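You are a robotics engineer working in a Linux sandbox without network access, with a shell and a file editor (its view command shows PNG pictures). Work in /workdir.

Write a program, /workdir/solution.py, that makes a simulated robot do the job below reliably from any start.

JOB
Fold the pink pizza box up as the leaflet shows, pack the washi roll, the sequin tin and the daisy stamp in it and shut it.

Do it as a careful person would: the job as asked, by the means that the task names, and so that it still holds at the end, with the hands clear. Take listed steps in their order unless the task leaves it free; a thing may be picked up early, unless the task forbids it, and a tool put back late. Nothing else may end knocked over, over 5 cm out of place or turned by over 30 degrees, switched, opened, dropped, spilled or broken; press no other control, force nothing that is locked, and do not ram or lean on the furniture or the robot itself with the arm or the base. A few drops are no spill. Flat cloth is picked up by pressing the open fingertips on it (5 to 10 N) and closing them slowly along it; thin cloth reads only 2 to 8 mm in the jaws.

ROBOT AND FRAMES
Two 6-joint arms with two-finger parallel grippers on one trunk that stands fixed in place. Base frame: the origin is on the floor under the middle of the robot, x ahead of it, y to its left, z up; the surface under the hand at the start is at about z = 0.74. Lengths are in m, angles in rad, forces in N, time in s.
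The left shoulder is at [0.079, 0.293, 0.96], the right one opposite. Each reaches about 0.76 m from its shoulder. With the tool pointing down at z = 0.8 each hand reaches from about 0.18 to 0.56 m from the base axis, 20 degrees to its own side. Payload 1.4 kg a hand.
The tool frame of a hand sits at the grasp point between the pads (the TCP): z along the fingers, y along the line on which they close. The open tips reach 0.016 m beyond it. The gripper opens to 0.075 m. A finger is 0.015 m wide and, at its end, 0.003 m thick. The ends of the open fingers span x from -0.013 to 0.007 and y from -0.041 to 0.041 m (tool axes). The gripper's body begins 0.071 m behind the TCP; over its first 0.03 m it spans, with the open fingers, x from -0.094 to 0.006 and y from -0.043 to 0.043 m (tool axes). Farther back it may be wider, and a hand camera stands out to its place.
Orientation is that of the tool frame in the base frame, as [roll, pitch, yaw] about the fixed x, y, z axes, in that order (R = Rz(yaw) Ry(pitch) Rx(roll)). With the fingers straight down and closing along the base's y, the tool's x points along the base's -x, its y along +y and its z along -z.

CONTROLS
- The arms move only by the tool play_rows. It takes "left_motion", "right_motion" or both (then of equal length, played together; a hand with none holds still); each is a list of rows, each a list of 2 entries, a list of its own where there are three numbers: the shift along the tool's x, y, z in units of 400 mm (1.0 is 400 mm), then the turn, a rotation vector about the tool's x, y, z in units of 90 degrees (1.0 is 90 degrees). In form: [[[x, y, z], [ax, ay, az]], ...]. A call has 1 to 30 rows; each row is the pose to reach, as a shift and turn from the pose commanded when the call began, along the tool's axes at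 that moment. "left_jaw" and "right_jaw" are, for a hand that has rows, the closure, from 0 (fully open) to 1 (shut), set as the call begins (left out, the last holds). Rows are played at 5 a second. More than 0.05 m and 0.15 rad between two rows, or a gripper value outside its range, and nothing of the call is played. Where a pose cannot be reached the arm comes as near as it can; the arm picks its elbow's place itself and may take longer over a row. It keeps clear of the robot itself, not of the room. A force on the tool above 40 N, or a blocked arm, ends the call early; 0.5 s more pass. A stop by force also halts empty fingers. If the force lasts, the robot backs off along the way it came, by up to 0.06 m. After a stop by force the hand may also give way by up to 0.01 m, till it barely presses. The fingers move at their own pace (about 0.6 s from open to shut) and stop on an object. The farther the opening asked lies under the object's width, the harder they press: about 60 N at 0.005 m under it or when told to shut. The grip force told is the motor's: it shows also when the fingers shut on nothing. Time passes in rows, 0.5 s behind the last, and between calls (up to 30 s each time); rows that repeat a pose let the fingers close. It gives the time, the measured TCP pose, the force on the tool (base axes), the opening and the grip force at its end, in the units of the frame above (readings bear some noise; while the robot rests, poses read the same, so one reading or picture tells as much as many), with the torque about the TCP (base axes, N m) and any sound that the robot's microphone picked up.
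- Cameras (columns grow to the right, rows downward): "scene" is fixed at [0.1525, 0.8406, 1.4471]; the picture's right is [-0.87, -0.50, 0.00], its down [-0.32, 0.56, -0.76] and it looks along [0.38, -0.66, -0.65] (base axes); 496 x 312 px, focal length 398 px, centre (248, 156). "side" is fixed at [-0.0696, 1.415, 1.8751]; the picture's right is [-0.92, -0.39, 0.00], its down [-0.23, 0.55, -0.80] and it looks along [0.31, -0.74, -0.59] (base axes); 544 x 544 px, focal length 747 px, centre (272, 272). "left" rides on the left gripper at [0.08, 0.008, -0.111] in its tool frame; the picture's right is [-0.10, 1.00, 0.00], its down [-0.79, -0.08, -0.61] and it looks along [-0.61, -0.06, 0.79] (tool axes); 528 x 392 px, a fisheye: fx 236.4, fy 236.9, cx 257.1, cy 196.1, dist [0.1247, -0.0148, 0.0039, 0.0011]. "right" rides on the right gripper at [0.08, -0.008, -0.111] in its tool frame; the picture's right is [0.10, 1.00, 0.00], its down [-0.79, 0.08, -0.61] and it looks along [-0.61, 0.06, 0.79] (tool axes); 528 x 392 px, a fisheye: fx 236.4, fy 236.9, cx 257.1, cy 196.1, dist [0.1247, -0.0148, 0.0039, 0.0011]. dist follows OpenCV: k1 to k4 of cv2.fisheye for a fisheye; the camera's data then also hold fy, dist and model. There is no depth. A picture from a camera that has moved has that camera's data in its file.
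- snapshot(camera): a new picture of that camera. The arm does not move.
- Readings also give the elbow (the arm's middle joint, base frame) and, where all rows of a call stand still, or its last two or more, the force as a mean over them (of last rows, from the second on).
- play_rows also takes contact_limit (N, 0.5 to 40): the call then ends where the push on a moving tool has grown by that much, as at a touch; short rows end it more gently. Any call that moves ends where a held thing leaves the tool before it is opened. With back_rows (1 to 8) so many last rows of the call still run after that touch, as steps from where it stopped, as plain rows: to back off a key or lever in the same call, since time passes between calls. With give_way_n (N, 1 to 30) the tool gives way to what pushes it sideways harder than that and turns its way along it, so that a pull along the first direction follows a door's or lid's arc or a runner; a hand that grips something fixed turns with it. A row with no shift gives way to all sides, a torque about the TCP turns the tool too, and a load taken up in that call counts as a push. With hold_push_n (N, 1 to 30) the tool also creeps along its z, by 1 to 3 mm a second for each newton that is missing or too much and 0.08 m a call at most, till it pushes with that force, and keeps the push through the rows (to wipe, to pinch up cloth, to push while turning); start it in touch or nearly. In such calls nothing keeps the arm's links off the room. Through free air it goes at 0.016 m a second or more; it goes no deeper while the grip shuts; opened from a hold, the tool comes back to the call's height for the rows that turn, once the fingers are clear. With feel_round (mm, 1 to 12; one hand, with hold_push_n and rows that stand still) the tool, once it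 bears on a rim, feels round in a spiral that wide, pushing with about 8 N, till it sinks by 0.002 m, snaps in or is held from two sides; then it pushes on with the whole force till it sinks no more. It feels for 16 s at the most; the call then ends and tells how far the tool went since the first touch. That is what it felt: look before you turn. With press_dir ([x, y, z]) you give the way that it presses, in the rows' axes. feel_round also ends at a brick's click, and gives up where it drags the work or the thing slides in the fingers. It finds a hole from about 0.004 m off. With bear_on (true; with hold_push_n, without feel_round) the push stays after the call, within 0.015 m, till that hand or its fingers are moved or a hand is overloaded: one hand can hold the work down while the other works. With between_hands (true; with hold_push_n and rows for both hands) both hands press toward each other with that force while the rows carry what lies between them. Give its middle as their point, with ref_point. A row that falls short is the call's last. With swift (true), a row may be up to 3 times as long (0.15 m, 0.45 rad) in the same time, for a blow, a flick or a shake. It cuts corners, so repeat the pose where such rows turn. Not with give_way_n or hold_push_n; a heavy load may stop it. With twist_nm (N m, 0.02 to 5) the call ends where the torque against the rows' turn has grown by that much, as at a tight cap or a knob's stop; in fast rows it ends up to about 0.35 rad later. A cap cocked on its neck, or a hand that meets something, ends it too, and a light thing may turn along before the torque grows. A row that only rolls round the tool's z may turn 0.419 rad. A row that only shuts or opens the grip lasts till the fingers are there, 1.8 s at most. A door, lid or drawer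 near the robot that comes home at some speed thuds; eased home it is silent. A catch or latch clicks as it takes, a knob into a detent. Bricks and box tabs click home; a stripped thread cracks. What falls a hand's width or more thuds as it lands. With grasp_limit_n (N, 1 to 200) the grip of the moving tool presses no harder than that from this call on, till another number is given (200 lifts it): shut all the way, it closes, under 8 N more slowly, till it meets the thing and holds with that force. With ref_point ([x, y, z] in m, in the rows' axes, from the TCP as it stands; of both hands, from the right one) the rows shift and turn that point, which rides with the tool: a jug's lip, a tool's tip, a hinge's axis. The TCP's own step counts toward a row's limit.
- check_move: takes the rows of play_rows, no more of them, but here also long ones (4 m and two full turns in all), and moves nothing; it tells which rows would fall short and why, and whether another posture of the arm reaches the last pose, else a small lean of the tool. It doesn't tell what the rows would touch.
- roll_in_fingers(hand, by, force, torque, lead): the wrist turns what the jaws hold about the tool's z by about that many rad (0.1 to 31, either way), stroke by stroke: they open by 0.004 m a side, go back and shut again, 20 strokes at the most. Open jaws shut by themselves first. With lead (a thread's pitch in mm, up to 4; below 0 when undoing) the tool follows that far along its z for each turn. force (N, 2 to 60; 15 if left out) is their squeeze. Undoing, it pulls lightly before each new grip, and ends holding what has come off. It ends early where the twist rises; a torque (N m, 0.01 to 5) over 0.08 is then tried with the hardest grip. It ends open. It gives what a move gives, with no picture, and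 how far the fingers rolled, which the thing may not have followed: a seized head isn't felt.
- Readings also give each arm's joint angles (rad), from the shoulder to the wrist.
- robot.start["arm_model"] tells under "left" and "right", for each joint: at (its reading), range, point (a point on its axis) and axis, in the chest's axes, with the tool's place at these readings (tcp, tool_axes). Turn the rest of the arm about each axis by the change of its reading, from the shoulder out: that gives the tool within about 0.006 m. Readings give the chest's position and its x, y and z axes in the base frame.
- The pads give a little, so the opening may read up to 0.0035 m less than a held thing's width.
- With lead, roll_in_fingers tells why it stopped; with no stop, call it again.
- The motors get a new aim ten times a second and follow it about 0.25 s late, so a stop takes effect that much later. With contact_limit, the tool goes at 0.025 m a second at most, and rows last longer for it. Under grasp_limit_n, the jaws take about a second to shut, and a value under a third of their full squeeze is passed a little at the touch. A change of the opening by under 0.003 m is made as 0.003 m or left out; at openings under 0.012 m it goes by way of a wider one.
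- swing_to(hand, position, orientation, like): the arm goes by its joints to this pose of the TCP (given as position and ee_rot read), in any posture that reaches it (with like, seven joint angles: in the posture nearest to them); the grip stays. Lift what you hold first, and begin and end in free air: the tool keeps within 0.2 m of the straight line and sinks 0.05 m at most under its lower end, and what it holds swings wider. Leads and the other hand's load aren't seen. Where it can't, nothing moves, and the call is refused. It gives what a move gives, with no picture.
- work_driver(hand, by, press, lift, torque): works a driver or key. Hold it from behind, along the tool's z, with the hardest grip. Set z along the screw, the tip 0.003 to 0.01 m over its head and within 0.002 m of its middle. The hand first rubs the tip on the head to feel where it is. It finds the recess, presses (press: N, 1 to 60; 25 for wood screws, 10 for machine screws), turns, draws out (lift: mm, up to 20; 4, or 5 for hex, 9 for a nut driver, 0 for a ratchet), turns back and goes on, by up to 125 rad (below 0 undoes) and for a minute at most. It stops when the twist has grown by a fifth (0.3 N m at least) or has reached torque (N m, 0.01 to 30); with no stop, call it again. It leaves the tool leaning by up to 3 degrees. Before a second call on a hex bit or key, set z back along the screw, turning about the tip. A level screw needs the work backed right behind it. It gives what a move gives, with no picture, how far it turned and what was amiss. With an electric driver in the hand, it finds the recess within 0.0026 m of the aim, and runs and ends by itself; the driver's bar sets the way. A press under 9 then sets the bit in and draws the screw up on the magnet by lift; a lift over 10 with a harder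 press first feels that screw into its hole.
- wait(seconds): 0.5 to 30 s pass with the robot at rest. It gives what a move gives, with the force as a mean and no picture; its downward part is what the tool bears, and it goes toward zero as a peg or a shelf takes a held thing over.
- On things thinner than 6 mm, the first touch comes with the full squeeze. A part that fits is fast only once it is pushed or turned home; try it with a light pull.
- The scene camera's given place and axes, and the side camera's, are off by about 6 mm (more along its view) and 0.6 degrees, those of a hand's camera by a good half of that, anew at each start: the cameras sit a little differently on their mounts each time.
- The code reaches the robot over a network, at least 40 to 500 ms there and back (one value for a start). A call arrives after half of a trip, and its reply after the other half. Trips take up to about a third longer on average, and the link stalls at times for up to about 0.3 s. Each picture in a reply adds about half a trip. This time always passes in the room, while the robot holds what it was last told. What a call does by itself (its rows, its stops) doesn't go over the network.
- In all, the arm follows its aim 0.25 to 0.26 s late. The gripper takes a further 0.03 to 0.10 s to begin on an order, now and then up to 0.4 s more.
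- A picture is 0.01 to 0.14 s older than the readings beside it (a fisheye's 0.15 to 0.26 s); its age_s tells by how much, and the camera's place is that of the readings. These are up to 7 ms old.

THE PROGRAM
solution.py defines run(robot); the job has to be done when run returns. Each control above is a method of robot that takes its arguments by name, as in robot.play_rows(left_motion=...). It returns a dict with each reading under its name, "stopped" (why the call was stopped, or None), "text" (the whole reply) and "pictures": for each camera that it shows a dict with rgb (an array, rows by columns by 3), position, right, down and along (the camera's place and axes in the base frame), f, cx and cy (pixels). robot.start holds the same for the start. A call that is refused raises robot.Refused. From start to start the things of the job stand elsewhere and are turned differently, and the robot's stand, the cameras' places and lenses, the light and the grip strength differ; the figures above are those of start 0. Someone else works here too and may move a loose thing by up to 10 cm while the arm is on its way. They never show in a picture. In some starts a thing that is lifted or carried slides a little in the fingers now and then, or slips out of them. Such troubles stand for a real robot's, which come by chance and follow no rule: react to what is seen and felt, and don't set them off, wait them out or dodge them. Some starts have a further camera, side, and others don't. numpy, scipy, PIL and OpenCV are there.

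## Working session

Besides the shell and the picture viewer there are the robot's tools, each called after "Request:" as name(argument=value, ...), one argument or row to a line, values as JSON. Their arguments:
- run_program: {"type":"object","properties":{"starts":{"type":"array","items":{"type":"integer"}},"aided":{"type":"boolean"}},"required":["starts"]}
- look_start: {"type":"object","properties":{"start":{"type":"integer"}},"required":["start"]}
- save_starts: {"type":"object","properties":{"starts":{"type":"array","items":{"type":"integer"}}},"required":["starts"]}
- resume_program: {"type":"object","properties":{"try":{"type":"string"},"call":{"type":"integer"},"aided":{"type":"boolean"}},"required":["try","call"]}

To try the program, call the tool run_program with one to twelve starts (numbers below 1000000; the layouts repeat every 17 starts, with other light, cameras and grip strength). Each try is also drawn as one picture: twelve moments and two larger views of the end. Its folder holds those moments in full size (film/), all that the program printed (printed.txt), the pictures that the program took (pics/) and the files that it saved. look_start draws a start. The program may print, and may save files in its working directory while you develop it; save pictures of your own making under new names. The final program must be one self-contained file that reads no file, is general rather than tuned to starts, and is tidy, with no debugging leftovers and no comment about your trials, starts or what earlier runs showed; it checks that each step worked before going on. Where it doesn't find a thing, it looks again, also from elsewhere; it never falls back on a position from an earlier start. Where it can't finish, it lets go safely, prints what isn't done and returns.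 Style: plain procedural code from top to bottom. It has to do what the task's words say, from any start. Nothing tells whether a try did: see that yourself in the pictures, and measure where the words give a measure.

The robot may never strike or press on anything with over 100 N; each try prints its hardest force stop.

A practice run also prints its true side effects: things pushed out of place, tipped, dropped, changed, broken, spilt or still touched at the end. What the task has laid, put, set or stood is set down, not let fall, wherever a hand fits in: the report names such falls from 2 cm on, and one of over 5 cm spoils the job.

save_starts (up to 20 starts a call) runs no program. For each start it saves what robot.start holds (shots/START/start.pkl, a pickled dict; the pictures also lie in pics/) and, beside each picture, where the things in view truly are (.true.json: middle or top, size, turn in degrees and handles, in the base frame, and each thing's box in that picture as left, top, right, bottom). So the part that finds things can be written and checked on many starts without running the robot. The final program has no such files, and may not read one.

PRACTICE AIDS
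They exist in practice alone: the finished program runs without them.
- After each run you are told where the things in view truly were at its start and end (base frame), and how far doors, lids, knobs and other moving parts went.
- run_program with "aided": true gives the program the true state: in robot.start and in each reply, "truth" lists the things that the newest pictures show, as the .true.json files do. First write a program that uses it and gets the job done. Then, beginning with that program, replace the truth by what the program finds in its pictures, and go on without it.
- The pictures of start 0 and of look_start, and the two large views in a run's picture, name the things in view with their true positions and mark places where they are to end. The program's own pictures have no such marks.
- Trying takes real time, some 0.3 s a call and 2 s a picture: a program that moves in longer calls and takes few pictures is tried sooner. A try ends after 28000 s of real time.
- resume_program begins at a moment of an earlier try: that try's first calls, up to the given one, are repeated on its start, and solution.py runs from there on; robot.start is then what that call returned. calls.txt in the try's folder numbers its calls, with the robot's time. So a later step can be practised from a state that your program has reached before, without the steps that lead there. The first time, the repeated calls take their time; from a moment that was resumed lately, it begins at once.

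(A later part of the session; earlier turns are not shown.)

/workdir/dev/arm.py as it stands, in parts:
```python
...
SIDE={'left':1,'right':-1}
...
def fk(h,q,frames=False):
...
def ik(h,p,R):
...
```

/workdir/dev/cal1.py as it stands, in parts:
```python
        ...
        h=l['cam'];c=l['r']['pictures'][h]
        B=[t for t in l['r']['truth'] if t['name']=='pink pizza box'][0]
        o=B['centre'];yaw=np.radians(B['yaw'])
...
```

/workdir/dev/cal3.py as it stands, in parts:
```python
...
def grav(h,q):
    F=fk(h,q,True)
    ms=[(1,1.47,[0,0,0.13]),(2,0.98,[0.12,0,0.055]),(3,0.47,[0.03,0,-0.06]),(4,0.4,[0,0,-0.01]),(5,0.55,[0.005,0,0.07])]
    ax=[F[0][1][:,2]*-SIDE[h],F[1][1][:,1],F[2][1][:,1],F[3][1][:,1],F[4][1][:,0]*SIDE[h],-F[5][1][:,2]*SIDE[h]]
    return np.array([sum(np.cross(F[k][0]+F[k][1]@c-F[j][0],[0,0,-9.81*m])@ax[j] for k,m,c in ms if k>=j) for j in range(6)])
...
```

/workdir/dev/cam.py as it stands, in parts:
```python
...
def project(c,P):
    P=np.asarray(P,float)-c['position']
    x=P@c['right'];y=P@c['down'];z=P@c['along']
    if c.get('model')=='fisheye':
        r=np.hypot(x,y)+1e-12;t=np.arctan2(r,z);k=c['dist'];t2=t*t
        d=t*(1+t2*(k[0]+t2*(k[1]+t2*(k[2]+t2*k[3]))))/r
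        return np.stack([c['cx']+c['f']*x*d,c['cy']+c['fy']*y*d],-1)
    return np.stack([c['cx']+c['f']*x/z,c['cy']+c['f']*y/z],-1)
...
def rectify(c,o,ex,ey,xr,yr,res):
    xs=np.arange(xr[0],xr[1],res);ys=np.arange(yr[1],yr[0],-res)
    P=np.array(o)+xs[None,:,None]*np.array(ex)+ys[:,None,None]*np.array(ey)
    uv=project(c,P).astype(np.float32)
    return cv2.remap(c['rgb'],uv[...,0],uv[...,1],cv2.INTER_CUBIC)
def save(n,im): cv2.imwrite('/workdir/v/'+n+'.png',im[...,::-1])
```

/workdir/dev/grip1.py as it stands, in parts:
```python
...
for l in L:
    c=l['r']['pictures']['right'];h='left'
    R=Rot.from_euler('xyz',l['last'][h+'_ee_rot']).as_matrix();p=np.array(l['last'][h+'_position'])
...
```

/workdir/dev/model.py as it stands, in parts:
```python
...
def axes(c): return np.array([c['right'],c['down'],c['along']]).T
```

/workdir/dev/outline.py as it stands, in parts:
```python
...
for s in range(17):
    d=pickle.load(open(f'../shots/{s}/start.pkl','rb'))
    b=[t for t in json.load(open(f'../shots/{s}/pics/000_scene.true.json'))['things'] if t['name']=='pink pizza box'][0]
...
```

View /workdir/v/a.png

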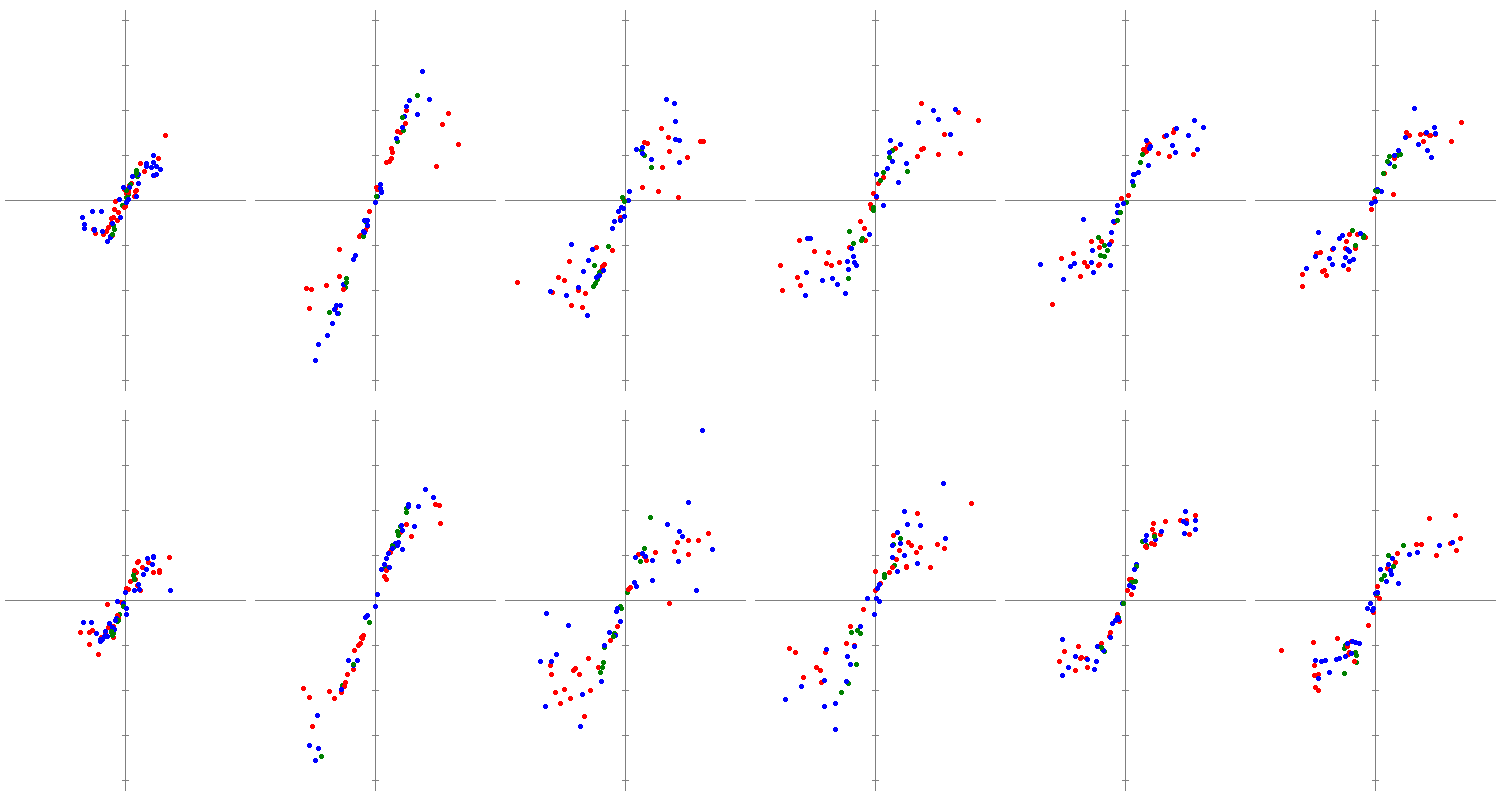

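```bash
cd /workdir/dev; cat > top1.py <<'E'
import pickle
from model import *
ims=[]
for s in range(17):
    d=pickle.load(open(f'../shots/{s}/start.pkl','rb'))
    im=rectify(d['pictures']['scene'],[0,0,0.74],[0,-1,0],[1,0,0],(-0.65,0.45),(0.0,0.95),0.0037)
    im=np.ascontiguousarray(im)
    for x in np.arange(0.1,0.95,0.1):
        for y in np.arange(-0.4,0.65,0.1):
            cv2.circle(im,(int((0.65-y)/0.0037),int((0.95-x)/0.0037)),2 if abs(y)<0.01 or abs(x-0.4)<0.01 else 1,(0,0,255),-1)
    cv2.putText(im,str(s),(5,25),0,0.8,(0,255,0),2)
    ims.append(im)
ims+=[ims[0]*0]*3
save('a',np.vstack([np.hstack(ims[i*5:i*5+5]) for i in range(4)]))
E
python3 top1.py
```

```text
(no output)
```

View /workdir/v/a.png

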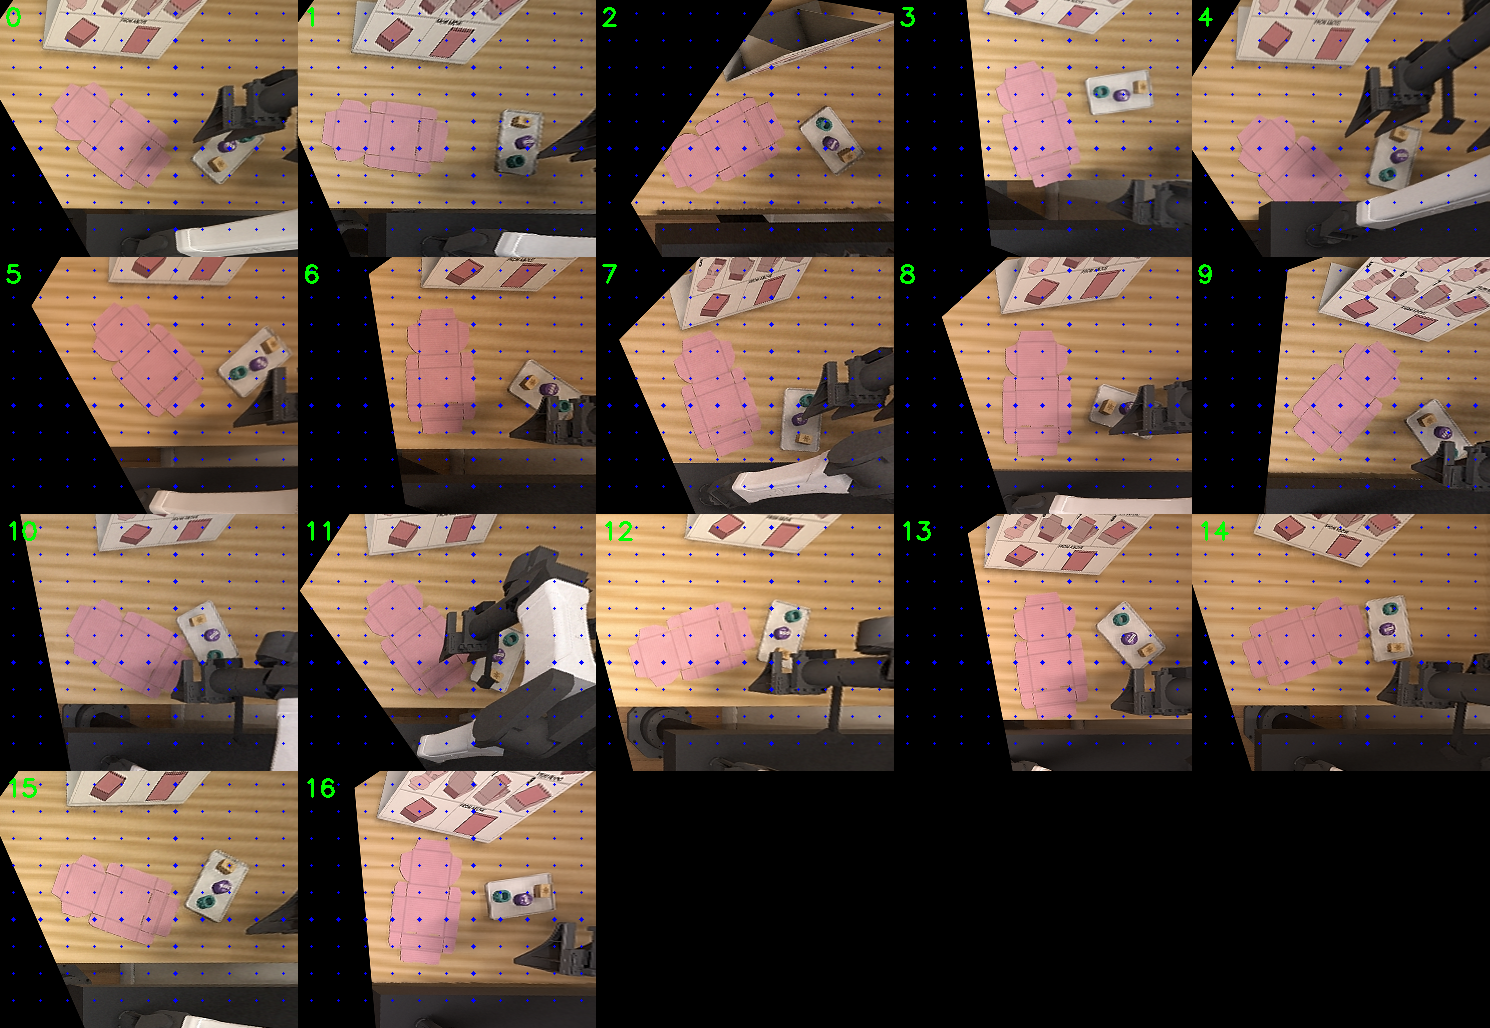

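```bash
cd /workdir/dev; cat > fr2.py <<'E'
import pickle,sys
from model import *
from cal3 import grav
def jac(h,q):
    p,R=fk(h,q);J=[]
    for i in range(6):
        p2,R2=fk(h,q+np.eye(6)[i]*1e-6);J.append(np.r_[p2-p,Rot.from_matrix(R2@R.T).as_rotvec()]/1e-6)
    return np.array(J).T
for run in('006_start4','004_start8','004_start16'):
  L=[l for l in pickle.load(open(f'../runs/{run}/log.pkl','rb')) if l['kind']=='play']
  for hi,h in enumerate(SIDE):
    Q=np.array([ik(h,np.array(l['r'][h+'_position']),Rot.from_euler('xyz',l['r'][h+'_ee_rot']).as_matrix()) for l in L]);C=np.array([ik(h,*l['cmd'][h]) for l in L])
    T=np.array([jac(h,q).T@np.r_[l['r'][h+'_wrist_force'],l['r'][h+'_wrist_torque']] for q,l in zip(Q,L)])
    G=np.array([grav(h,q) for q in Q])
    out=[]
    for j in range(6):
        A=np.c_[Q[:,j]-C[:,j],np.ones(len(Q))];x=np.linalg.lstsq(A,T[:,j],rcond=None)[0]
        out.append(f'{x[0]:.1f} {x[1]:.2f} ({np.std(A@x-T[:,j]):.2f})')
    print(run,h,' | '.join(out))
print(G.min(0),G.max(0))
E
python3 fr2.py
```

```text
006_start4 left 22.1 0.01 (0.20) | 2.2 0.17 (0.55) | 62.3 -0.05 (0.62) | 0.1 0.11 (0.70) | 1.6 0.01 (0.10) | 3.7 -0.02 (0.09)
006_start4 right 25.7 -0.02 (0.25) | 8.9 0.16 (0.53) | 53.8 0.14 (0.69) | 13.5 0.14 (0.68) | 4.1 -0.00 (0.14) | 1.7 0.02 (0.06)
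004_start8 left 0.9 0.10 (0.24) | -5.9 0.10 (0.37) | 84.3 0.05 (0.39) | -45.2 0.30 (0.32) | 2.6 -0.06 (0.13) | 0.2 -0.03 (0.08)
004_start8 right 35.1 0.19 (0.27) | -19.2 0.18 (0.41) | 53.8 0.04 (0.74) | -54.7 0.33 (0.60) | -1.1 0.01 (0.16) | 5.2 0.05 (0.09)
004_start16 left 26.6 0.05 (0.26) | -6.6 0.12 (0.36) | 83.9 0.03 (0.32) | -42.9 0.39 (0.29) | 1.2 -0.04 (0.13) | 1.9 -0.02 (0.08)
004_start16 right 62.4 0.05 (0.37) | -7.5 -0.22 (0.54) | 73.1 0.11 (0.63) | -28.2 0.40 (0.76) | 11.2 -0.03 (0.17) | -0.1 0.02 (0.10)
[ 0.      4.3965  4.8739  0.1169 -0.1432 -0.0166] [ 0.     12.9201  5.5449  0.9703  0.1614  0.0108]
```

```bash
cd /workdir/dev; cat > tips0.py <<'E'
import pickle
from model import *
ims=[]
for s in (0,1,2,3,4,5):
    d=pickle.load(open(f'../shots/{s}/start.pkl','rb'));h='left';c=d['pictures'][h]
    R=Rot.from_euler('xyz',d[h+'_ee_rot']).as_matrix();p=np.array(d[h+'_position'])
    print(R.T@(c['position']-p),(R.T@axes(c)).T.ravel(),c['f'],c['cx'],c['cy'],c['dist'],c['rgb'].shape)
    row=[]
    for sy in(-1,1):
        P=p+np.array([[0.006,sy*0.0375,0.016],[-0.006,sy*0.0375,0.016],[0.006,sy*0.0375,0.0],[0.006,sy*0.0375,-0.016],[-0.021,sy*0.0375,0.0]])@R.T
        uv=project(c,P);u,v=uv[0].astype(int)
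        im=cv2.resize((255*(c['rgb'][v-12:v+38,u-25:u+25]/255)**0.6).astype(np.uint8),None,fx=5,fy=5,interpolation=cv2.INTER_CUBIC)
        for a in uv: cv2.circle(im,tuple(((a-[u-25,v-12]+0.5)*5).astype(int).tolist()),2,(255,0,0),-1)
        row.append(im)
    ims.append(np.vstack(row))
c=d['pictures']['right'];h='right'
R=Rot.from_euler('xyz',d[h+'_ee_rot']).as_matrix();p=np.array(d[h+'_position'])
print(R.T@(c['position']-p),(R.T@axes(c)).T.ravel(),c['f'],c['cx'],c['cy'],c['dist'],c['rgb'].shape)
save('a',np.hstack(ims))
E
python3 tips0.py
```

```text
[ 0.0804  0.0069 -0.1104] [-0.0974  0.9952  0.     -0.788  -0.0771 -0.6108 -0.608  -0.0595  0.7917] 236.4 257.1 196.1 [ 0.1247 -0.0148  0.0039  0.0011] (392, 528, 3)
[ 0.081   0.0067 -0.1107] [-0.0968  0.9953 -0.0013 -0.7874 -0.0774 -0.6117 -0.6088 -0.0582  0.7912] 236.4 257.1 196.1 [ 0.1247 -0.0148  0.0039  0.0011] (392, 528, 3)
[ 0.0799  0.0084 -0.1111] [-0.0953  0.9955 -0.0006 -0.7877 -0.0757 -0.6114 -0.6086 -0.0578  0.7913] 236.4 257.1 196.1 [ 0.1247 -0.0148  0.0039  0.0011] (392, 528, 3)
[ 0.0797  0.0091 -0.1108] [-0.0979  0.9953 -0.0016 -0.787  -0.0785 -0.612  -0.6092 -0.0587  0.7908] 236.4 257.1 196.1 [ 0.1247 -0.0148  0.0039  0.0011] (392, 528, 3)
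[ 0.0807  0.0085 -0.1106] [-0.0965  0.9954  0.0009 -0.7871 -0.0757 -0.6123 -0.6094 -0.0596  0.7907] 236.4 257.1 196.1 [ 0.1247 -0.0148  0.0039  0.0011] (392, 528, 3)
[ 0.0799  0.0093 -0.1105] [-0.0978  0.9953  0.0009 -0.7861 -0.0767 -0.6133 -0.6103 -0.0607  0.7898] 236.4 257.1 196.1 [ 0.1247 -0.0148  0.0039  0.0011] (392, 528, 3)
[ 0.0808 -0.0079 -0.1114] [ 0.0977  0.9952  0.0009 -0.7865  0.0778 -0.6127 -0.6099  0.0592  0.7903] 236.4 257.1 196.1 [ 0.1247 -0.0148  0.0039  0.0011] (392, 528, 3)
```

View /workdir/v/a.png

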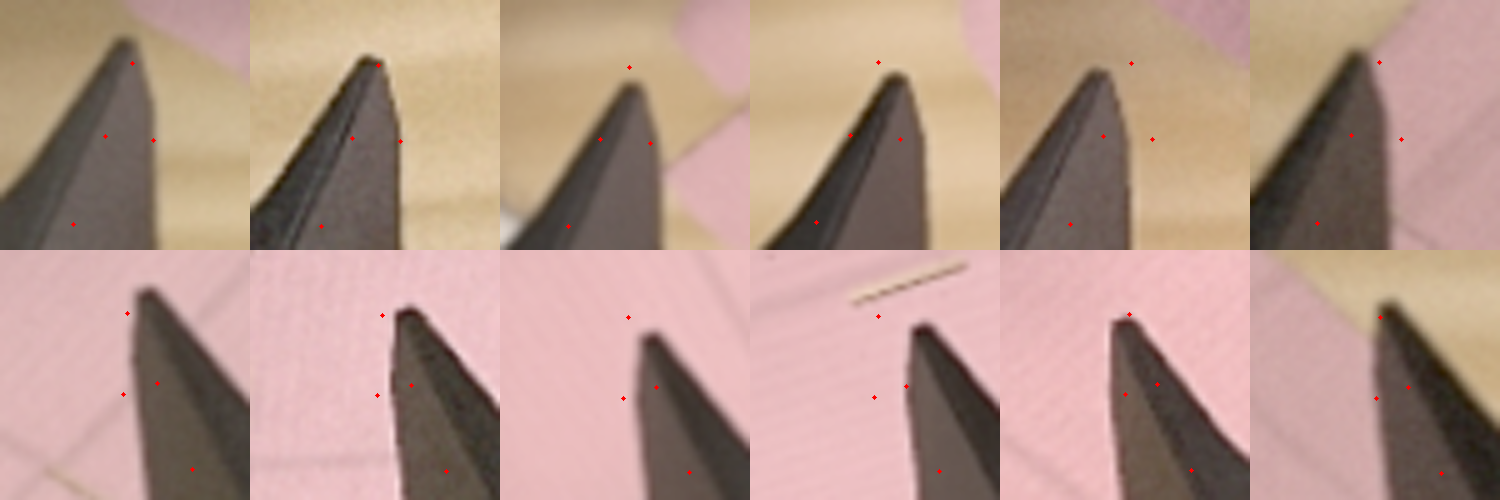

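```bash
mkdir -p /workdir/src; cd /workdir/src; cat > 10_arm.py <<'E'
from types import SimpleNamespace

import cv2
import numpy as np
from scipy.ndimage import gaussian_filter, map_coordinates
from scipy.spatial.transform import Rotation

MM = 0.001
DEG = np.pi / 180
TABLE = 0.74
HANDS = {"left": 1, "right": -1}
X, Y, Z = np.eye(3)


class Trouble(Exception):
    """A step could not be done."""


# ---------------------------------------------------------------- poses

def turn(axis, angle):
    """Rotation by an angle about a unit axis."""
    x, y, z = axis
    k = np.array([[0, -z, y], [z, 0, -x], [-y, x, 0]])
    return np.eye(3) + np.sin(angle) * k + (1 - np.cos(angle)) * k @ k


def spin(vector):
    """Rotation by a rotation vector."""
    angle = np.linalg.norm(vector)
    return turn(np.asarray(vector) / angle, angle) if angle > 1e-12 else np.eye(3)


def unspin(rot):
    return Rotation.from_matrix(rot).as_rotvec()


def unit(v):
    return np.asarray(v, float) / np.linalg.norm(v)


def pose(at=(0, 0, 0), rot=np.eye(3)):
    m = np.eye(4)
    m[:3, :3], m[:3, 3] = rot, at
    return m


def inverse(m):
    return pose(-m[:3, :3].T @ m[:3, 3], m[:3, :3].T)


def apply(m, points):
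    return np.asarray(points) @ m[:3, :3].T + m[:3, 3]


def nudge(six):
    return pose(six[:3], spin(six[3:]))


def shifted(m, by):
    return pose(m[:3, 3] + by, m[:3, :3])


def between(a, b, step=0.02, swing=0.1):
    """Poses on the straight way from a (left out) to b."""
    shift, twist = b[:3, 3] - a[:3, 3], unspin(a[:3, :3].T @ b[:3, :3])
    n = int(max(np.linalg.norm(shift) / step, np.linalg.norm(twist) / swing)) + 1
    return [pose(a[:3, 3] + shift * k / n, a[:3, :3] @ spin(twist * k / n)) for k in range(1, n + 1)]


def through(poses, step=0.02, swing=0.1):
    return [m for a, b in zip(poses, poses[1:]) for m in between(a, b, step, swing)]


# ---------------------------------------------------------------- the arms
# A hand's pose is that of the middle between its fingertips, with the tool's axes.

DOWN = np.diag([-1.0, 1, -1])
UPPER_ARM, FOREARM, WRIST_LINK = 0.264, np.array([0.245, 0, 0.06]), 0.074
WRIST_TO_TIP = np.array([0.044, 0, 0.1823])
TIP_TO_TCP = pose((0, 0, -0.016))
JOINT_RANGE = np.array([[-2.58, 3.01], [-1.53, 2.05], [0.25, 3.05], [-1.53, 1.53], [0.04, 3.1], [-2.05, 2.05]])
LINK_MASSES = [(1, 1.47, (0, 0, 0.13)), (2, 0.98, (0.12, 0, 0.055)), (3, 0.47, (0.03, 0, -0.06)),
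               (4, 0.4, (0, 0, -0.01)), (5, 0.55, (0.005, 0, 0.07))]
STIFFNESS = np.array([80.0, 80, 80, 10, 10, 10])
BACKLASH = np.array([0.003, 0.0012, 0.0004, 0.0008, 0.001, 0.002])


def arm_base(hand):
    return np.array([0.06, 0.3 * HANDS[hand], 0.96])


def links(hand, q):
    """Place and rotation of each joint's link, and the joints' axes."""
    side = HANDS[hand]
    r0 = turn(Z, -side * q[0])
    r1 = r0 @ turn(Y, q[1])
    r2 = r1 @ turn(Y, q[2] - np.pi / 2)
    r3 = r2 @ turn(Y, q[3] - np.pi / 2)
    r4 = r3 @ turn(X, side * (q[4] - np.pi / 2))
    r5 = r4 @ turn(Z, side * q[5]) @ DOWN
    p0 = arm_base(hand)
    p1 = p0 + r0[:, 0] * 0.02
    p2 = p1 + r1[:, 2] * UPPER_ARM
    p3 = p2 + r2 @ FOREARM
    p4 = p3 - r3[:, 2] * WRIST_LINK
    axes = np.array([-side * Z, r0[:, 1], r0[:, 1], r0[:, 1], side * r3[:, 0], side * r4[:, 2]])
    return np.array([p0, p1, p2, p3, p4, p4]), (r0, r1, r2, r3, r4, r5), axes


def forward(hand, q):
    places, rots, _ = links(hand, q)
    return pose(places[5] + rots[5] @ WRIST_TO_TIP, rots[5])


def jacobian(hand, q):
    """Speed of the fingertips for each joint."""
    places, rots, axes = links(hand, q)
    return np.cross(axes, places[5] + rots[5] @ WRIST_TO_TIP - places).T


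def weight_torques(hand, q):
    places, rots, axes = links(hand, q)
    torques = np.zeros(6)
    for link, mass, middle in LINK_MASSES:
        arm = places[link] + rots[link] @ middle - places[:link + 1]
        torques[:link + 1] += 9.81 * mass * (arm[:, 0] * axes[:link + 1, 1] - arm[:, 1] * axes[:link + 1, 0])
    return torques


def joints_for(hand, tip):
    """Joint angles for a pose; beyond reach, the elbow comes out under its range."""
    side = HANDS[hand]
    wrist = tip[:3, 3] - tip[:3, :3] @ WRIST_TO_TIP - arm_base(hand)
    heading = np.arctan2(wrist[1], wrist[0])
    m = turn(Z, -heading) @ tip[:3, :3] @ DOWN
    pitch, lean, roll = np.arctan2(m[0, 2], m[2, 2]), np.arcsin(np.clip(-m[1, 2], -1, 1)), np.arctan2(m[1, 0], m[1, 1])
    out = np.hypot(wrist[0], wrist[1]) - 0.02 + WRIST_LINK * np.sin(pitch)
    up = wrist[2] + WRIST_LINK * np.cos(pitch)
    fore = np.linalg.norm(FOREARM)
    cosine = (out ** 2 + up ** 2 - UPPER_ARM ** 2 - fore ** 2) / (2 * UPPER_ARM * fore)
    bend = np.arccos(np.clip(cosine, -1, 1)) - max(cosine - 1, 0)
    shoulder = np.arctan2(out, up) - np.arctan2(fore * np.sin(bend), UPPER_ARM + fore * np.cos(bend))
    elbow = bend + np.arctan2(FOREARM[2], FOREARM[0])
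    return np.array([-side * heading, shoulder, elbow, pitch - shoulder - elbow + np.pi,
                     np.pi / 2 + side * lean, side * roll])


def joint_room(hand, tip):
    """How far (rad) the tightest joint is from its end; a nearly straight elbow counts as tight."""
    q = joints_for(hand, tip)
    room = np.minimum(q - JOINT_RANGE[:, 0], JOINT_RANGE[:, 1] - q)
    room[2] = min(room[2], 0.5 * (q[2] - JOINT_RANGE[2, 0]))
    return room.min()
E
cat > 20_state.py <<'E'
# ---------------------------------------------------------------- what is known
# One Kalman filter holds each arm's errors, the fixed cameras' errors, the box's place and its creases.

HINGES = ["left side", "right side", "left front ear", "right front ear", "left back ear", "right back ear",
          "front wall", "wall top", "inner wall", "back wall", "lid", "left wing", "right wing", "flap"]
ARM_ERRORS = {
    "zero": ([0, 0, 0, 0, 0, 0], [0.015, 0.015, 0.015, 0.025, 0.025, 0.025]),
    "sag": ([0, 0.0007, 0.0013, 0.006, 0.018, 0.005], [1e-5, 0.0006, 0.001, 0.005, 0.012, 0.005]),
    "base": ([0] * 6, [0.004] * 3 + [0.008] * 3),
    "mount": ([0] * 6, [0.003] * 3 + [0.006] * 3),
    "drift": ([0] * 6, [0.0012] * 3 + [0.003] * 3)}
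UNKNOWNS = {(hand, name): prior for hand in HANDS for name, prior in ARM_ERRORS.items()}
UNKNOWNS.update({camera: ([0] * 6, [0.007] * 3 + [0.011] * 3) for camera in ("scene", "side")})
UNKNOWNS["box"] = ([0] * 3, [0.02, 0.02, 0.1])
UNKNOWNS.update({hinge: ([0], [0.1 * DEG]) for hinge in HINGES})
ENDS = np.cumsum([len(mean) for mean, _ in UNKNOWNS.values()])
SLOT = {key: np.arange(end - len(mean), end) for (key, (mean, _)), end in zip(UNKNOWNS.items(), ENDS)}
HINGE_SLOTS = np.concatenate([SLOT[hinge] for hinge in HINGES])


def read_tcp(reply, hand):
    return pose(reply[hand + "_position"], Rotation.from_euler("xyz", reply[hand + "_ee_rot"]).as_matrix())


def given_camera(picture):
    return pose(picture["position"], np.array([picture["right"], picture["down"], picture["along"]]).T)


def new_rig(robot):
    start = robot.start
    rig = SimpleNamespace(robot=robot, reply=start, ordered={}, heading={}, mount={}, aim={}, jaw={})
    rig.x = np.concatenate([mean for mean, _ in UNKNOWNS.values()]).astype(float)
    rig.cov = np.diag(np.concatenate([spread for _, spread in UNKNOWNS.values()]) ** 2)
    rig.fixed_cameras = [name for name in ("scene", "side") if name in start["pictures"]]
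    for hand in HANDS:
        rig.ordered[hand] = read_tcp(start, hand)
        rig.heading[hand] = np.zeros(6)
        rig.jaw[hand] = 0.0
        rig.mount[hand] = TIP_TO_TCP @ inverse(rig.ordered[hand]) @ given_camera(start["pictures"][hand])
        rig.aim[hand] = tip_pose(rig, hand)
    return rig


def read_joints(rig, hand):
    return joints_for(hand, read_tcp(rig.reply, hand) @ inverse(TIP_TO_TCP))


def base_error(x, hand):
    about = pose(arm_base(hand))
    return about @ nudge(x[SLOT[hand, "base"]]) @ inverse(about)


def joint_error(x, hand, q, heading):
    return x[SLOT[hand, "zero"]] + x[SLOT[hand, "sag"]] * weight_torques(hand, q) - BACKLASH * heading


def true_tip(x, hand, q, heading):
    tip = base_error(x, hand) @ forward(hand, q + joint_error(x, hand, q, heading))
    drift = x[SLOT[hand, "drift"]]
    return pose(tip[:3, 3] + drift[:3], spin(drift[3:]) @ tip[:3, :3])


def tip_pose(rig, hand):
    """Where the fingertips truly are."""
    return true_tip(rig.x, hand, read_joints(rig, hand), rig.heading[hand])


def motor_angles(rig, hand, tip):
    """What the joints read when the fingertips truly have this pose."""
    drift = rig.x[SLOT[hand, "drift"]]
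    tip = pose(tip[:3, 3] - drift[:3], spin(-drift[3:]) @ tip[:3, :3])
    q = joints_for(hand, inverse(base_error(rig.x, hand)) @ tip)
    return q - joint_error(rig.x, hand, q, 0)


def box_pose(x):
    """The box's frame: on the table under the middle of its floor, y toward the lid."""
    px, py, yaw = x[SLOT["box"]]
    return pose((px, py, TABLE), turn(Z, yaw))


def crease(rig, hinge):
    """A crease's angle in degrees."""
    return float(rig.x[SLOT[hinge][0]]) / DEG


def forget(rig, key, spread, value=None):
    """Make something uncertain again, around a new value if one is given."""
    slot = SLOT[key]
    rig.cov[slot, :] = 0
    rig.cov[:, slot] = 0
    rig.cov[slot, slot] = np.square(spread)
    if value is not None:
        rig.x[slot] = value


def loosen(rig, key, spread):
    rig.cov[SLOT[key], SLOT[key]] += np.square(spread)


def fade_drift(rig, hand, keep):
    """What a picture showed of an arm's leftover error holds less the farther the arm moves."""
    slot = SLOT[hand, "drift"]
    rig.x[slot] *= keep
    rig.cov[slot, :] *= keep
    rig.cov[:, slot] *= keep
    loosen(rig, (hand, "drift"), np.array(ARM_ERRORS["drift"][1]) * np.sqrt(1 - keep ** 2))
E
cat > 30_move.py <<'E'
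# ---------------------------------------------------------------- moving

def dead_band(hand, q):
    """How far each joint trails its order through friction."""
    return np.array([0.007, 0.014, 0.014, 0.014, 0.013, 0.013]) + [0, 0.001, 0, 0, 0, 0] * np.abs(weight_torques(hand, q))


def play(rig, orders, jaws=None, **options):
    """Send TCP poses to the robot as rows, both hands in step."""
    count = max(len(path) for path in orders.values())
    paths = {hand: [rig.ordered[hand]] + path + path[-1:] * (count - len(path)) for hand, path in orders.items()}
    steps = []
    for i in range(count):
        parts = max(len(between(path[i], path[i + 1], 0.048, 0.145)) for path in paths.values())
        for k in range(1, parts + 1):
            steps.append({hand: blend(path[i], path[i + 1], k / parts) for hand, path in paths.items()})
    for first in range(0, len(steps), 30):
        batch = steps[first:first + 30]
        call = dict(options)
        for hand in paths:
            back = inverse(rig.ordered[hand])
            rows = [back @ step[hand] for step in batch]
            call[hand + "_motion"] = [[(m[:3, 3] / 0.4).tolist(), (unspin(m[:3, :3]) / (np.pi / 2)).tolist()] for m in rows]
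            if jaws and hand in jaws:
                call[hand + "_jaw"] = rig.jaw[hand] = float(jaws[hand])
        rig.reply = rig.robot.play_rows(**call)
        short = [key for key in rig.reply if "out of reach" in key]
        for hand in paths:
            rig.ordered[hand] = read_tcp(rig.reply, hand) if rig.reply["stopped"] or short else batch[-1][hand]
        if rig.reply["stopped"] or short:
            raise Trouble(f"a move ended early: {rig.reply['stopped'] or rig.reply[short[0]]}")


def blend(a, b, share):
    twist = unspin(a[:3, :3].T @ b[:3, :3])
    return pose(a[:3, 3] + share * (b[:3, 3] - a[:3, 3]), a[:3, :3] @ spin(share * twist))


def follow(rig, paths, jaws=None, push=None, rest=1, **options):
    """Move the fingertips through poses, one a row, leading each joint by its friction.

    push gives a hand a force (base axes) to bear on what it touches, one for all rows or one a row."""
    orders = {}
    for hand, path in paths.items():
        before = start = read_joints(rig, hand)
        forces = np.broadcast_to((push or {}).get(hand, np.zeros(3)), (len(path), 3))
        orders[hand] = []
        for tip, force in zip(path, forces):
            if joint_room(hand, tip) < 0:
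                raise Trouble(f"the {hand} arm can't reach {np.round(tip[:3, 3], 3)}")
            q = motor_angles(rig, hand, tip)
            heading = rig.heading[hand] = np.clip(rig.heading[hand] + (q - before) / 0.002, -1, 1)
            lead = heading * (dead_band(hand, q) + BACKLASH) + jacobian(hand, q).T @ force / STIFFNESS
            ordered = np.clip(q + lead, JOINT_RANGE[:, 0] + 0.01, JOINT_RANGE[:, 1] - 0.01)
            orders[hand].append(forward(hand, ordered) @ TIP_TO_TCP)
            before = q
        orders[hand] += orders[hand][-1:] * rest
        rig.aim[hand] = path[-1]
        fade_drift(rig, hand, np.exp(-np.linalg.norm(before - start)))
    play(rig, orders, jaws, **options)


def go(rig, hand, *poses, jaw=None, step=0.02, swing=0.1, **options):
    """Move one hand along straight lines through the poses."""
    path = through([rig.aim[hand], *poses], step, swing)
    follow(rig, {hand: path}, None if jaw is None else {hand: jaw}, **options)
E
cat > 40_box.py <<'E'
# ---------------------------------------------------------------- the box
# Panels of the flat blank in mm: parent, a point of the crease, the crease's axis, the outline.

BOARD = 0.0028


def both_sides(name, parent, pivot, axis, outline):
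    mirrored = [(-x, y) for x, y in outline[::-1]]
    parents = [side + " " + parent if parent == "side" else parent for side in ("right", "left")]
    return {"right " + name: (parents[0], pivot, axis, outline),
            "left " + name: (parents[1], (-pivot[0], pivot[1]), (axis[0], -axis[1]), mirrored)}


def symmetric(half):
    return half + [(-x, y) for x, y in half[::-1]]


PANELS = {
    "floor": (None, (0, 0), (1, 0), symmetric([(76.5, -69.2), (76.5, 69.2)])),
    **both_sides("side", "floor", (76.5, 0), (0, -1), [(76.5, -65.8), (124.8, -65.8), (124.8, 65.8), (76.5, 65.8)]),
    **both_sides("front ear", "side", (0, -65.8), (-1, 0),
                 [(79.5, -65.8), (79.5, -124.5), (113, -124.5), (123, -105.5), (123, -65.8)]),
    **both_sides("back ear", "side", (0, 65.8), (1, 0),
                 [(79.5, 65.8), (123, 65.8), (123, 101), (113, 120.5), (79.5, 120.5)]),
    "front wall": ("floor", (0, -69.2), (-1, 0), symmetric([(77.7, -117.1), (77.7, -69.2)])),
    "wall top": ("front wall", (0, -117.1), (-1, 0), symmetric([(74.4, -123.8), (74.4, -117.1)])),
    "inner wall": ("wall top", (0, -123.8), (-1, 0), symmetric([(72, -169.3), (74.4, -123.8)])),
    "back wall": ("floor", (0, 69.2), (1, 0), symmetric([(76.5, 69.2), (76.5, 117)])),
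    "lid": ("back wall", (0, 117), (1, 0), symmetric([(72.3, 117), (72.3, 245.8)])),
    **both_sides("wing", "lid", (71.7, 0), (0, -1),
                 [(72.3, 123), (84, 129.5), (94, 139.5), (104, 152.5), (112.5, 168), (112.5, 222.5), (72.3, 238)]),
    "flap": ("lid", (0, 245.8), (1, 0), symmetric([(68.5, 245.8), (56.5, 284.5)]))}
OUTLINES = {name: np.array([(x, y, 0) for x, y in panel[3]]) * MM for name, panel in PANELS.items()}


def panel_poses(angles):
    """For crease angles (rad, by name): where each panel's flat outline stands in the box's frame."""
    poses = {"floor": pose((0, 0, BOARD / 2))}
    for name, (parent, pivot, axis, _) in PANELS.items():
        if parent:
            at, rot = np.array([*pivot, 0]) * MM, turn((*axis, 0), angles[name])
            poses[name] = poses[parent] @ pose(at - rot @ at, rot)
    return poses


def placed_panels(x):
    frame = box_pose(x)
    return {name: frame @ m for name, m in panel_poses(dict(zip(HINGES, x[HINGE_SLOTS]))).items()}


def edge_samples():
    """Points along the panels' outlines: panel, place, direction along the edge."""
    samples = []
    for number, outline in enumerate(OUTLINES.values()):
        for a, b in zip(outline, np.roll(outline, -1, 0)):
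            length = np.linalg.norm(b - a)
            count = int((length - 0.004) / 0.004)
            for s in np.linspace(0.002, length - 0.002, count + 2)[1:-1] if length > 0.009 else ():
                samples.append((number, a + (b - a) * s / length, (b - a) / length))
    return [np.array(column) for column in zip(*samples)]


EDGE_PANEL, EDGE_POINT, EDGE_ALONG = edge_samples()


def first_hit(panels, origin, directions):
    """For rays from one point: distance to the nearest panel (inf for none) and that panel's number."""
    nearest, which = np.full(len(directions), np.inf), np.full(len(directions), -1)
    for number, (name, outline) in enumerate(OUTLINES.items()):
        back = inverse(panels[name])
        start, ways = apply(back, origin), directions @ back[:3, :3].T
        sides = np.roll(outline, -1, 0) - outline
        outward = np.c_[sides[:, 1], -sides[:, 0]] / np.linalg.norm(sides, axis=1)[:, None]
        for face in (-BOARD / 2, 0, BOARD / 2):
            far = (face - start[2]) / (ways[:, 2] + 1e-12)
            spots = start[:2] + far[:, None] * ways[:, :2]
            inside = (spots @ outward.T - (outline[:, :2] * outward).sum(1) < 0).all(1) & (far > 0) & (far < nearest)
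            nearest[inside], which[inside] = far[inside], number
    return nearest, which
E
cat > 50_see.py <<'E'
# ---------------------------------------------------------------- seeing

OPEN_TIPS = np.array([[0.006, -0.0386, 0], [0.006, 0.0386, 0]])


def project(picture, points):
    """Pixels of points given in the camera's frame."""
    x, y, z = np.moveaxis(points, -1, 0)
    if picture.get("model") == "fisheye":
        off = np.hypot(x, y) + 1e-12
        scale = fisheye_radius(picture, np.arctan2(off, z)) / off
    else:
        scale = 1 / np.maximum(z, 1e-6)
    return np.stack([picture["cx"] + picture["f"] * x * scale,
                     picture["cy"] + picture.get("fy", picture["f"]) * y * scale], -1)


def fisheye_radius(picture, angle):
    return angle * np.polyval([*picture["dist"][::-1], 1], angle ** 2)


def rays(picture, pixels):
    """Directions, in the camera's frame, through pixels."""
    x = (pixels[..., 0] - picture["cx"]) / picture["f"]
    y = (pixels[..., 1] - picture["cy"]) / picture.get("fy", picture["f"])
    off = np.hypot(x, y) + 1e-12
    if picture.get("model") == "fisheye":
        angles = np.linspace(0, 1.6, 800)
        angle = np.interp(off, fisheye_radius(picture, angles), angles)
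    else:
        angle = np.arctan(off)
    return np.stack([x / off * np.sin(angle), y / off * np.sin(angle), np.cos(angle)], -1)


def take(rig, camera):
    """A picture, with what is needed to tell where it was taken from."""
    shot = SimpleNamespace(camera=camera, picture=rig.robot.snapshot(camera=camera)["pictures"][camera])
    if camera in HANDS:
        shot.q, shot.heading, shot.mount = read_joints(rig, camera), rig.heading[camera].copy(), rig.mount[camera]
    shot.rgb = shot.picture["rgb"].astype(np.float32) + 2
    shot.pink = np.log(shot.rgb[..., 2] / shot.rgb[..., 1])
    shot.red = np.log(shot.rgb[..., 0] / shot.rgb[..., 1])
    shot.bright = np.log(shot.rgb.mean(-1))
    return shot


def camera_pose(x, shot):
    if shot.camera in HANDS:
        return true_tip(x, shot.camera, shot.q, shot.heading) @ shot.mount @ nudge(x[SLOT[shot.camera, "mount"]])
    return given_camera(shot.picture) @ nudge(x[SLOT[shot.camera]])


def camera_slots(shot):
    if shot.camera in HANDS:
        return np.concatenate([SLOT[shot.camera, name] for name in ARM_ERRORS])
    return SLOT[shot.camera]


def sample(image, pixels):
    return map_coordinates(image, [pixels[..., 1], pixels[..., 0]], order=1, cval=np.nan)


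def slopes(function, x, slots):
    """A function's value and its derivatives by some of the unknowns."""
    value = function(x)
    matrix = np.zeros((len(value), len(x)))
    for slot in slots:
        moved = x.copy()
        moved[slot] += 1e-6
        matrix[:, slot] = (function(moved) - value) / 1e-6
    return value, matrix


def kalman(x, cov, matrix, misses, weights):
    """Update with misses = measured - predicted, each weighed by one over its variance."""
    information = (matrix * weights[:, None]).T @ matrix
    cov = np.linalg.solve(np.eye(len(x)) + cov @ information, cov)
    cov = (cov + cov.T) / 2
    return x + cov @ matrix.T @ (weights * misses), cov


def find_fingertip(shot, near):
    """The pixel of the dark point of a finger, or None."""
    u, v = np.round(near).astype(int) - (18, 16)
    window = cv2.resize(np.exp(shot.bright[v:v + 40, u:u + 36]), None, fx=4, fy=4, interpolation=cv2.INTER_CUBIC)
    dark, light = np.percentile(window[-40:], 10), np.median(window[:60])
    if light < 1.8 * dark:
        return None
    _, labels, stats, _ = cv2.connectedComponentsWithStats((window < (dark + light) / 2).astype(np.uint8))
    rows, columns = np.nonzero(labels == 1 + stats[1:, cv2.CC_STAT_AREA].argmax())
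    top = rows < rows.min() + 8
    if rows.min() == 0 or np.ptp(columns[top]) > 32:
        return None
    return np.array([u + (columns[top].mean() + 0.5) / 4 - 0.5, v + rows.min() / 4 - 0.5])


def fit_fingertips(rig, shot):
    """Learn from the open fingers how the hand's camera sits. True if both tips were seen."""
    slot = SLOT[shot.camera, "mount"]

    def pixels(x):
        return project(shot.picture, apply(inverse(shot.mount @ nudge(x[slot])), OPEN_TIPS)).ravel()

    expected, matrix = slopes(pixels, rig.x, slot)
    found = [find_fingertip(shot, near) for near in expected.reshape(2, 2)]
    if any(tip is None for tip in found):
        return False
    rig.x, rig.cov = kalman(rig.x, rig.cov, matrix, np.ravel(found) - expected, np.full(4, 0.5 ** -2))
    return True


def edge_places(x, points, which):
    stack = np.array(list(placed_panels(x).values()))[which]
    return np.einsum("nij,nj->ni", stack[:, :3, :3], points) + stack[:, :3, 3]


def silhouette(x, shot):
    """The edge samples on the box's outline in a picture: panel, point, pixel, outward normal, free width."""
    camera, panels = camera_pose(x, shot), placed_panels(x)
    back = inverse(camera)
    rots = np.array(list(panels.values()))[EDGE_PANEL, :3, :3]
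    places = edge_places(x, EDGE_POINT, EDGE_PANEL)
    along = np.einsum("nij,nj->ni", rots, EDGE_ALONG)
    across = np.cross(along, places - camera[:3, 3])
    across /= np.linalg.norm(across, axis=1)[:, None]
    across *= np.sign((across * np.cross(along, rots[:, :, 2])).sum(1))[:, None]
    points = EDGE_POINT + np.outer(np.sign((across * rots[:, :, 2]).sum(1)), Z) * BOARD / 2
    places = edge_places(x, points, EDGE_PANEL)
    pixels = project(shot.picture, apply(back, places))
    ahead = project(shot.picture, apply(back, places + along * 1e-4)) - pixels
    normals = np.c_[ahead[:, 1], -ahead[:, 0]] / (np.linalg.norm(ahead, axis=1)[:, None] + 1e-12)
    normals *= np.sign((normals * (project(shot.picture, apply(back, places + across * 1e-4)) - pixels)).sum(1))[:, None]
    height, width = shot.pink.shape
    keep = (pixels > 3).all(1) & (pixels < (width - 4, height - 4)).all(1) & (apply(back, places)[:, 2] > 0.02)
    for offset in (0.7, 2.5, 5):
        ways = rays(shot.picture, pixels + offset * normals) @ camera[:3, :3].T
        keep &= first_hit(panels, camera[:3, 3], ways)[1] < 0
    return EDGE_PANEL[keep], points[keep], pixels[keep], normals[keep]


def find_edges(shot, pixels, normals, reach):
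    """How far along each normal the pink ends (nan where it doesn't)."""
    steps = np.arange(-reach.max() - 3, reach.max() + 3.1, 0.5)
    line = pixels[:, None] + steps[:, None] * normals[:, None]
    sideways = np.c_[normals[:, 1], -normals[:, 0]][:, None]
    pink, red, bright = (sum(sample(image, line + k * sideways) for k in (-1.5, 0, 1.5)) / 3
                         for image in (shot.pink, shot.red, shot.bright))
    fall = (pink[:, :-4] - pink[:, 4:])[:, 4:-4]
    steps = steps[6:-6]
    plausible = ((bright[:, 12:] > bright[:, :-12] - 0.7) & (bright[:, :-12] > bright[:, 12:] - 1.3)
                 & (red[:, :-12] > red[:, 12:] - 0.03) & (np.abs(steps) <= reach[:, None]))
    score = np.nan_to_num(np.where(plausible, fall, 0)) * (1 - 0.3 * (steps / reach[:, None]) ** 2)
    rows, best = np.arange(len(pixels)), np.clip(score.argmax(1), 1, len(steps) - 2)
    a, b, c = fall[rows, best - 1], fall[rows, best], fall[rows, best + 1]
    peak = (score[rows, best] > 0.08) & (b >= a) & (b >= c)
    return np.where(peak, steps[best] + 0.25 * (a - c) / (a - 2 * b + c - 1e-9), np.nan)


def fit_box(rig, shot):
    """Update the filter from the box's outline in a picture. Gives the share of the outline that fitted."""
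    slots = np.concatenate([camera_slots(shot), SLOT["box"], HINGE_SLOTS])
    x, cov = rig.x, rig.cov
    for widest in (36, 24, 14, 8, 5, 3, 3):
        which, points, pixels, normals = silhouette(x, shot)
        if len(pixels) < 10:
            return 0.0

        def outward(state):
            seen = apply(inverse(camera_pose(state, shot)), edge_places(state, points, which))
            return (project(shot.picture, seen) * normals).sum(1)

        _, matrix = slopes(outward, x, slots)
        reach = np.clip(3 * np.sqrt(np.einsum("ni,ij,nj->n", matrix, rig.cov, matrix)), 3, widest)
        offsets = find_edges(shot, pixels, normals, reach)
        found = np.isfinite(offsets)
        misses = np.nan_to_num(offsets) + matrix @ (x - rig.x)
        left = np.nan_to_num(offsets)
        for scale in (0.5, 0.3, 0.2):
            weights = found / (1 + (left / np.maximum(scale * reach, 0.7)) ** 2) ** 2 / (0.6 + reach / 8) ** 2
            x, cov = kalman(rig.x, rig.cov, matrix, misses, weights)
            left = misses - matrix @ (x - rig.x)
    share = np.mean(found & (np.abs(left) < 1.2))
    if share > 0.3:
        rig.x, rig.cov = x, cov
    return share
E
cat > ../dev/lib.py <<'E'
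import glob
for _f in sorted(glob.glob('/workdir/src/*.py')): exec(compile(open(_f).read(),_f,'exec'))
np.set_printoptions(precision=4,suppress=True,linewidth=200)
def save(n,im): cv2.imwrite('/workdir/v/'+n+'.png',im[...,::-1])
class Fake:
    def __init__(s,start): s.start=start;s.pics=start['pictures']
    def snapshot(s,camera): return {'pictures':s.pics}
def overlay(rig,shot,s=1,x=None,full=False):
    x=rig.x if x is None else x
    im=cv2.resize(shot.picture['rgb'],None,fx=s,fy=s,interpolation=cv2.INTER_CUBIC)
    px=silhouette(x,shot)[2]
    if full: px=project(shot.picture,apply(inverse(camera_pose(x,shot)),edge_places(x,EDGE_POINT,EDGE_PANEL)))
    for u,v in (px+0.5)*s:
        if 1<=u<im.shape[1]-1 and 1<=v<im.shape[0]-1: im[int(v),int(u)]=(0,0,255);im[int(v)-(s>1),int(u)]=(0,0,255)
    return im
def truth_box(T):
    b=[t for t in T if t['name']=='pink pizza box']
    return np.array([*b[0]['centre'][:2],b[0]['yaw']*DEG]) if b else None
E
cd ../dev; cat > t1.py <<'E'
from lib import *
import pickle,json,time
D={h:[] for h in HANDS}
for s in range(17):
    d=pickle.load(open(f'../shots/{s}/start.pkl','rb'));rig=new_rig(Fake(d))
    tb=truth_box(json.load(open(f'../shots/{s}/pics/000_scene.true.json'))['things'])
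    rig.x[SLOT['box']]=tb
    o=[]
    for h in HANDS:
        shot=take(rig,h)
        e=project(shot.picture,apply(inverse(shot.mount),OPEN_TIPS))
        f=[find_fingertip(shot,n) for n in e]
        if all(x is not None for x in f): D[h].append((np.array(f)-e).ravel())
        o.append(fit_fingertips(rig,shot))
    t=time.time()
    sh=[fit_box(rig,take(rig,c)) for c in('scene','side','left','right')]
    print(s,o,np.round(sh,2),np.round((rig.x[SLOT['box']]-tb)*[1e3,1e3,57.3],1),round(time.time()-t,1))
for h in D: print(h,len(D[h]),np.mean(D[h],0),np.std(D[h],0))
E
python3 t1.py
```

```text
0 [True, False] [0.98 0.93 0.75 0.86] [ 3.9 -8.5 -1. ] 3.0
1 [True, True] [0.96 0.95 0.84 0.7 ] [ 6.4 -5.5 -0.2] 2.3
2 [True, True] [0.95 0.67 0.84 0.8 ] [-0.1  2.7 -0.2] 2.2
3 [True, True] [0.87 0.84 0.57 0.67] [ 0.7 -5.2 -0.5] 2.4
4 [True, True] [0.64 0.74 0.81 0.71] [-2.6  1.3 -0.3] 2.4
5 [True, True] [0.92 0.93 0.44 0.57] [ 4.6 -6.5 -0.8] 2.2
6 [True, True] [0.88 0.95 0.59 0.57] [-0.9 -1.2  0.6] 2.6
7 [True, True] [0.93 0.95 0.76 0.62] [ 1.4 -9.8  0.2] 2.4
8 [True, True] [0.92 0.88 0.74 0.68] [-4.5 -2.2 -0.3] 2.3
9 [True, True] [0.91 0.94 0.74 0.76] [ 3.9 -0.5  0.6] 2.8
10 [True, False] [0.82 0.89 0.76 0.95] [ 8.1  0.7 -0.3] 2.3
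11 [True, True] [0.77 0.93 0.76 0.61] [12.5 -3.4 -0.5] 2.5
12 [True, False] [0.95 0.92 0.75 0.95] [7.3 4.  0.4] 2.6
13 [True, True] [0.88 0.77 0.78 0.71] [-4.2 -5.7 -0.2] 2.6
14 [True, True] [0.91 0.94 0.8  0.74] [6.5 1.6 0.3] 2.4
15 [True, True] [0.95 0.95 0.79 0.86] [15.7 -2.7 -0.6] 2.4
16 [True, True] [0.94 0.95 0.74 0.65] [-1.5 -2.3  0.1] 2.4
left 17 [-0.9331 -0.401   1.6214 -0.3907] [4.76   3.1036 3.7823 2.9957]
right 14 [-0.8926  0.203  -0.605   0.4904] [5.1612 2.7565 4.1178 2.2709]
```

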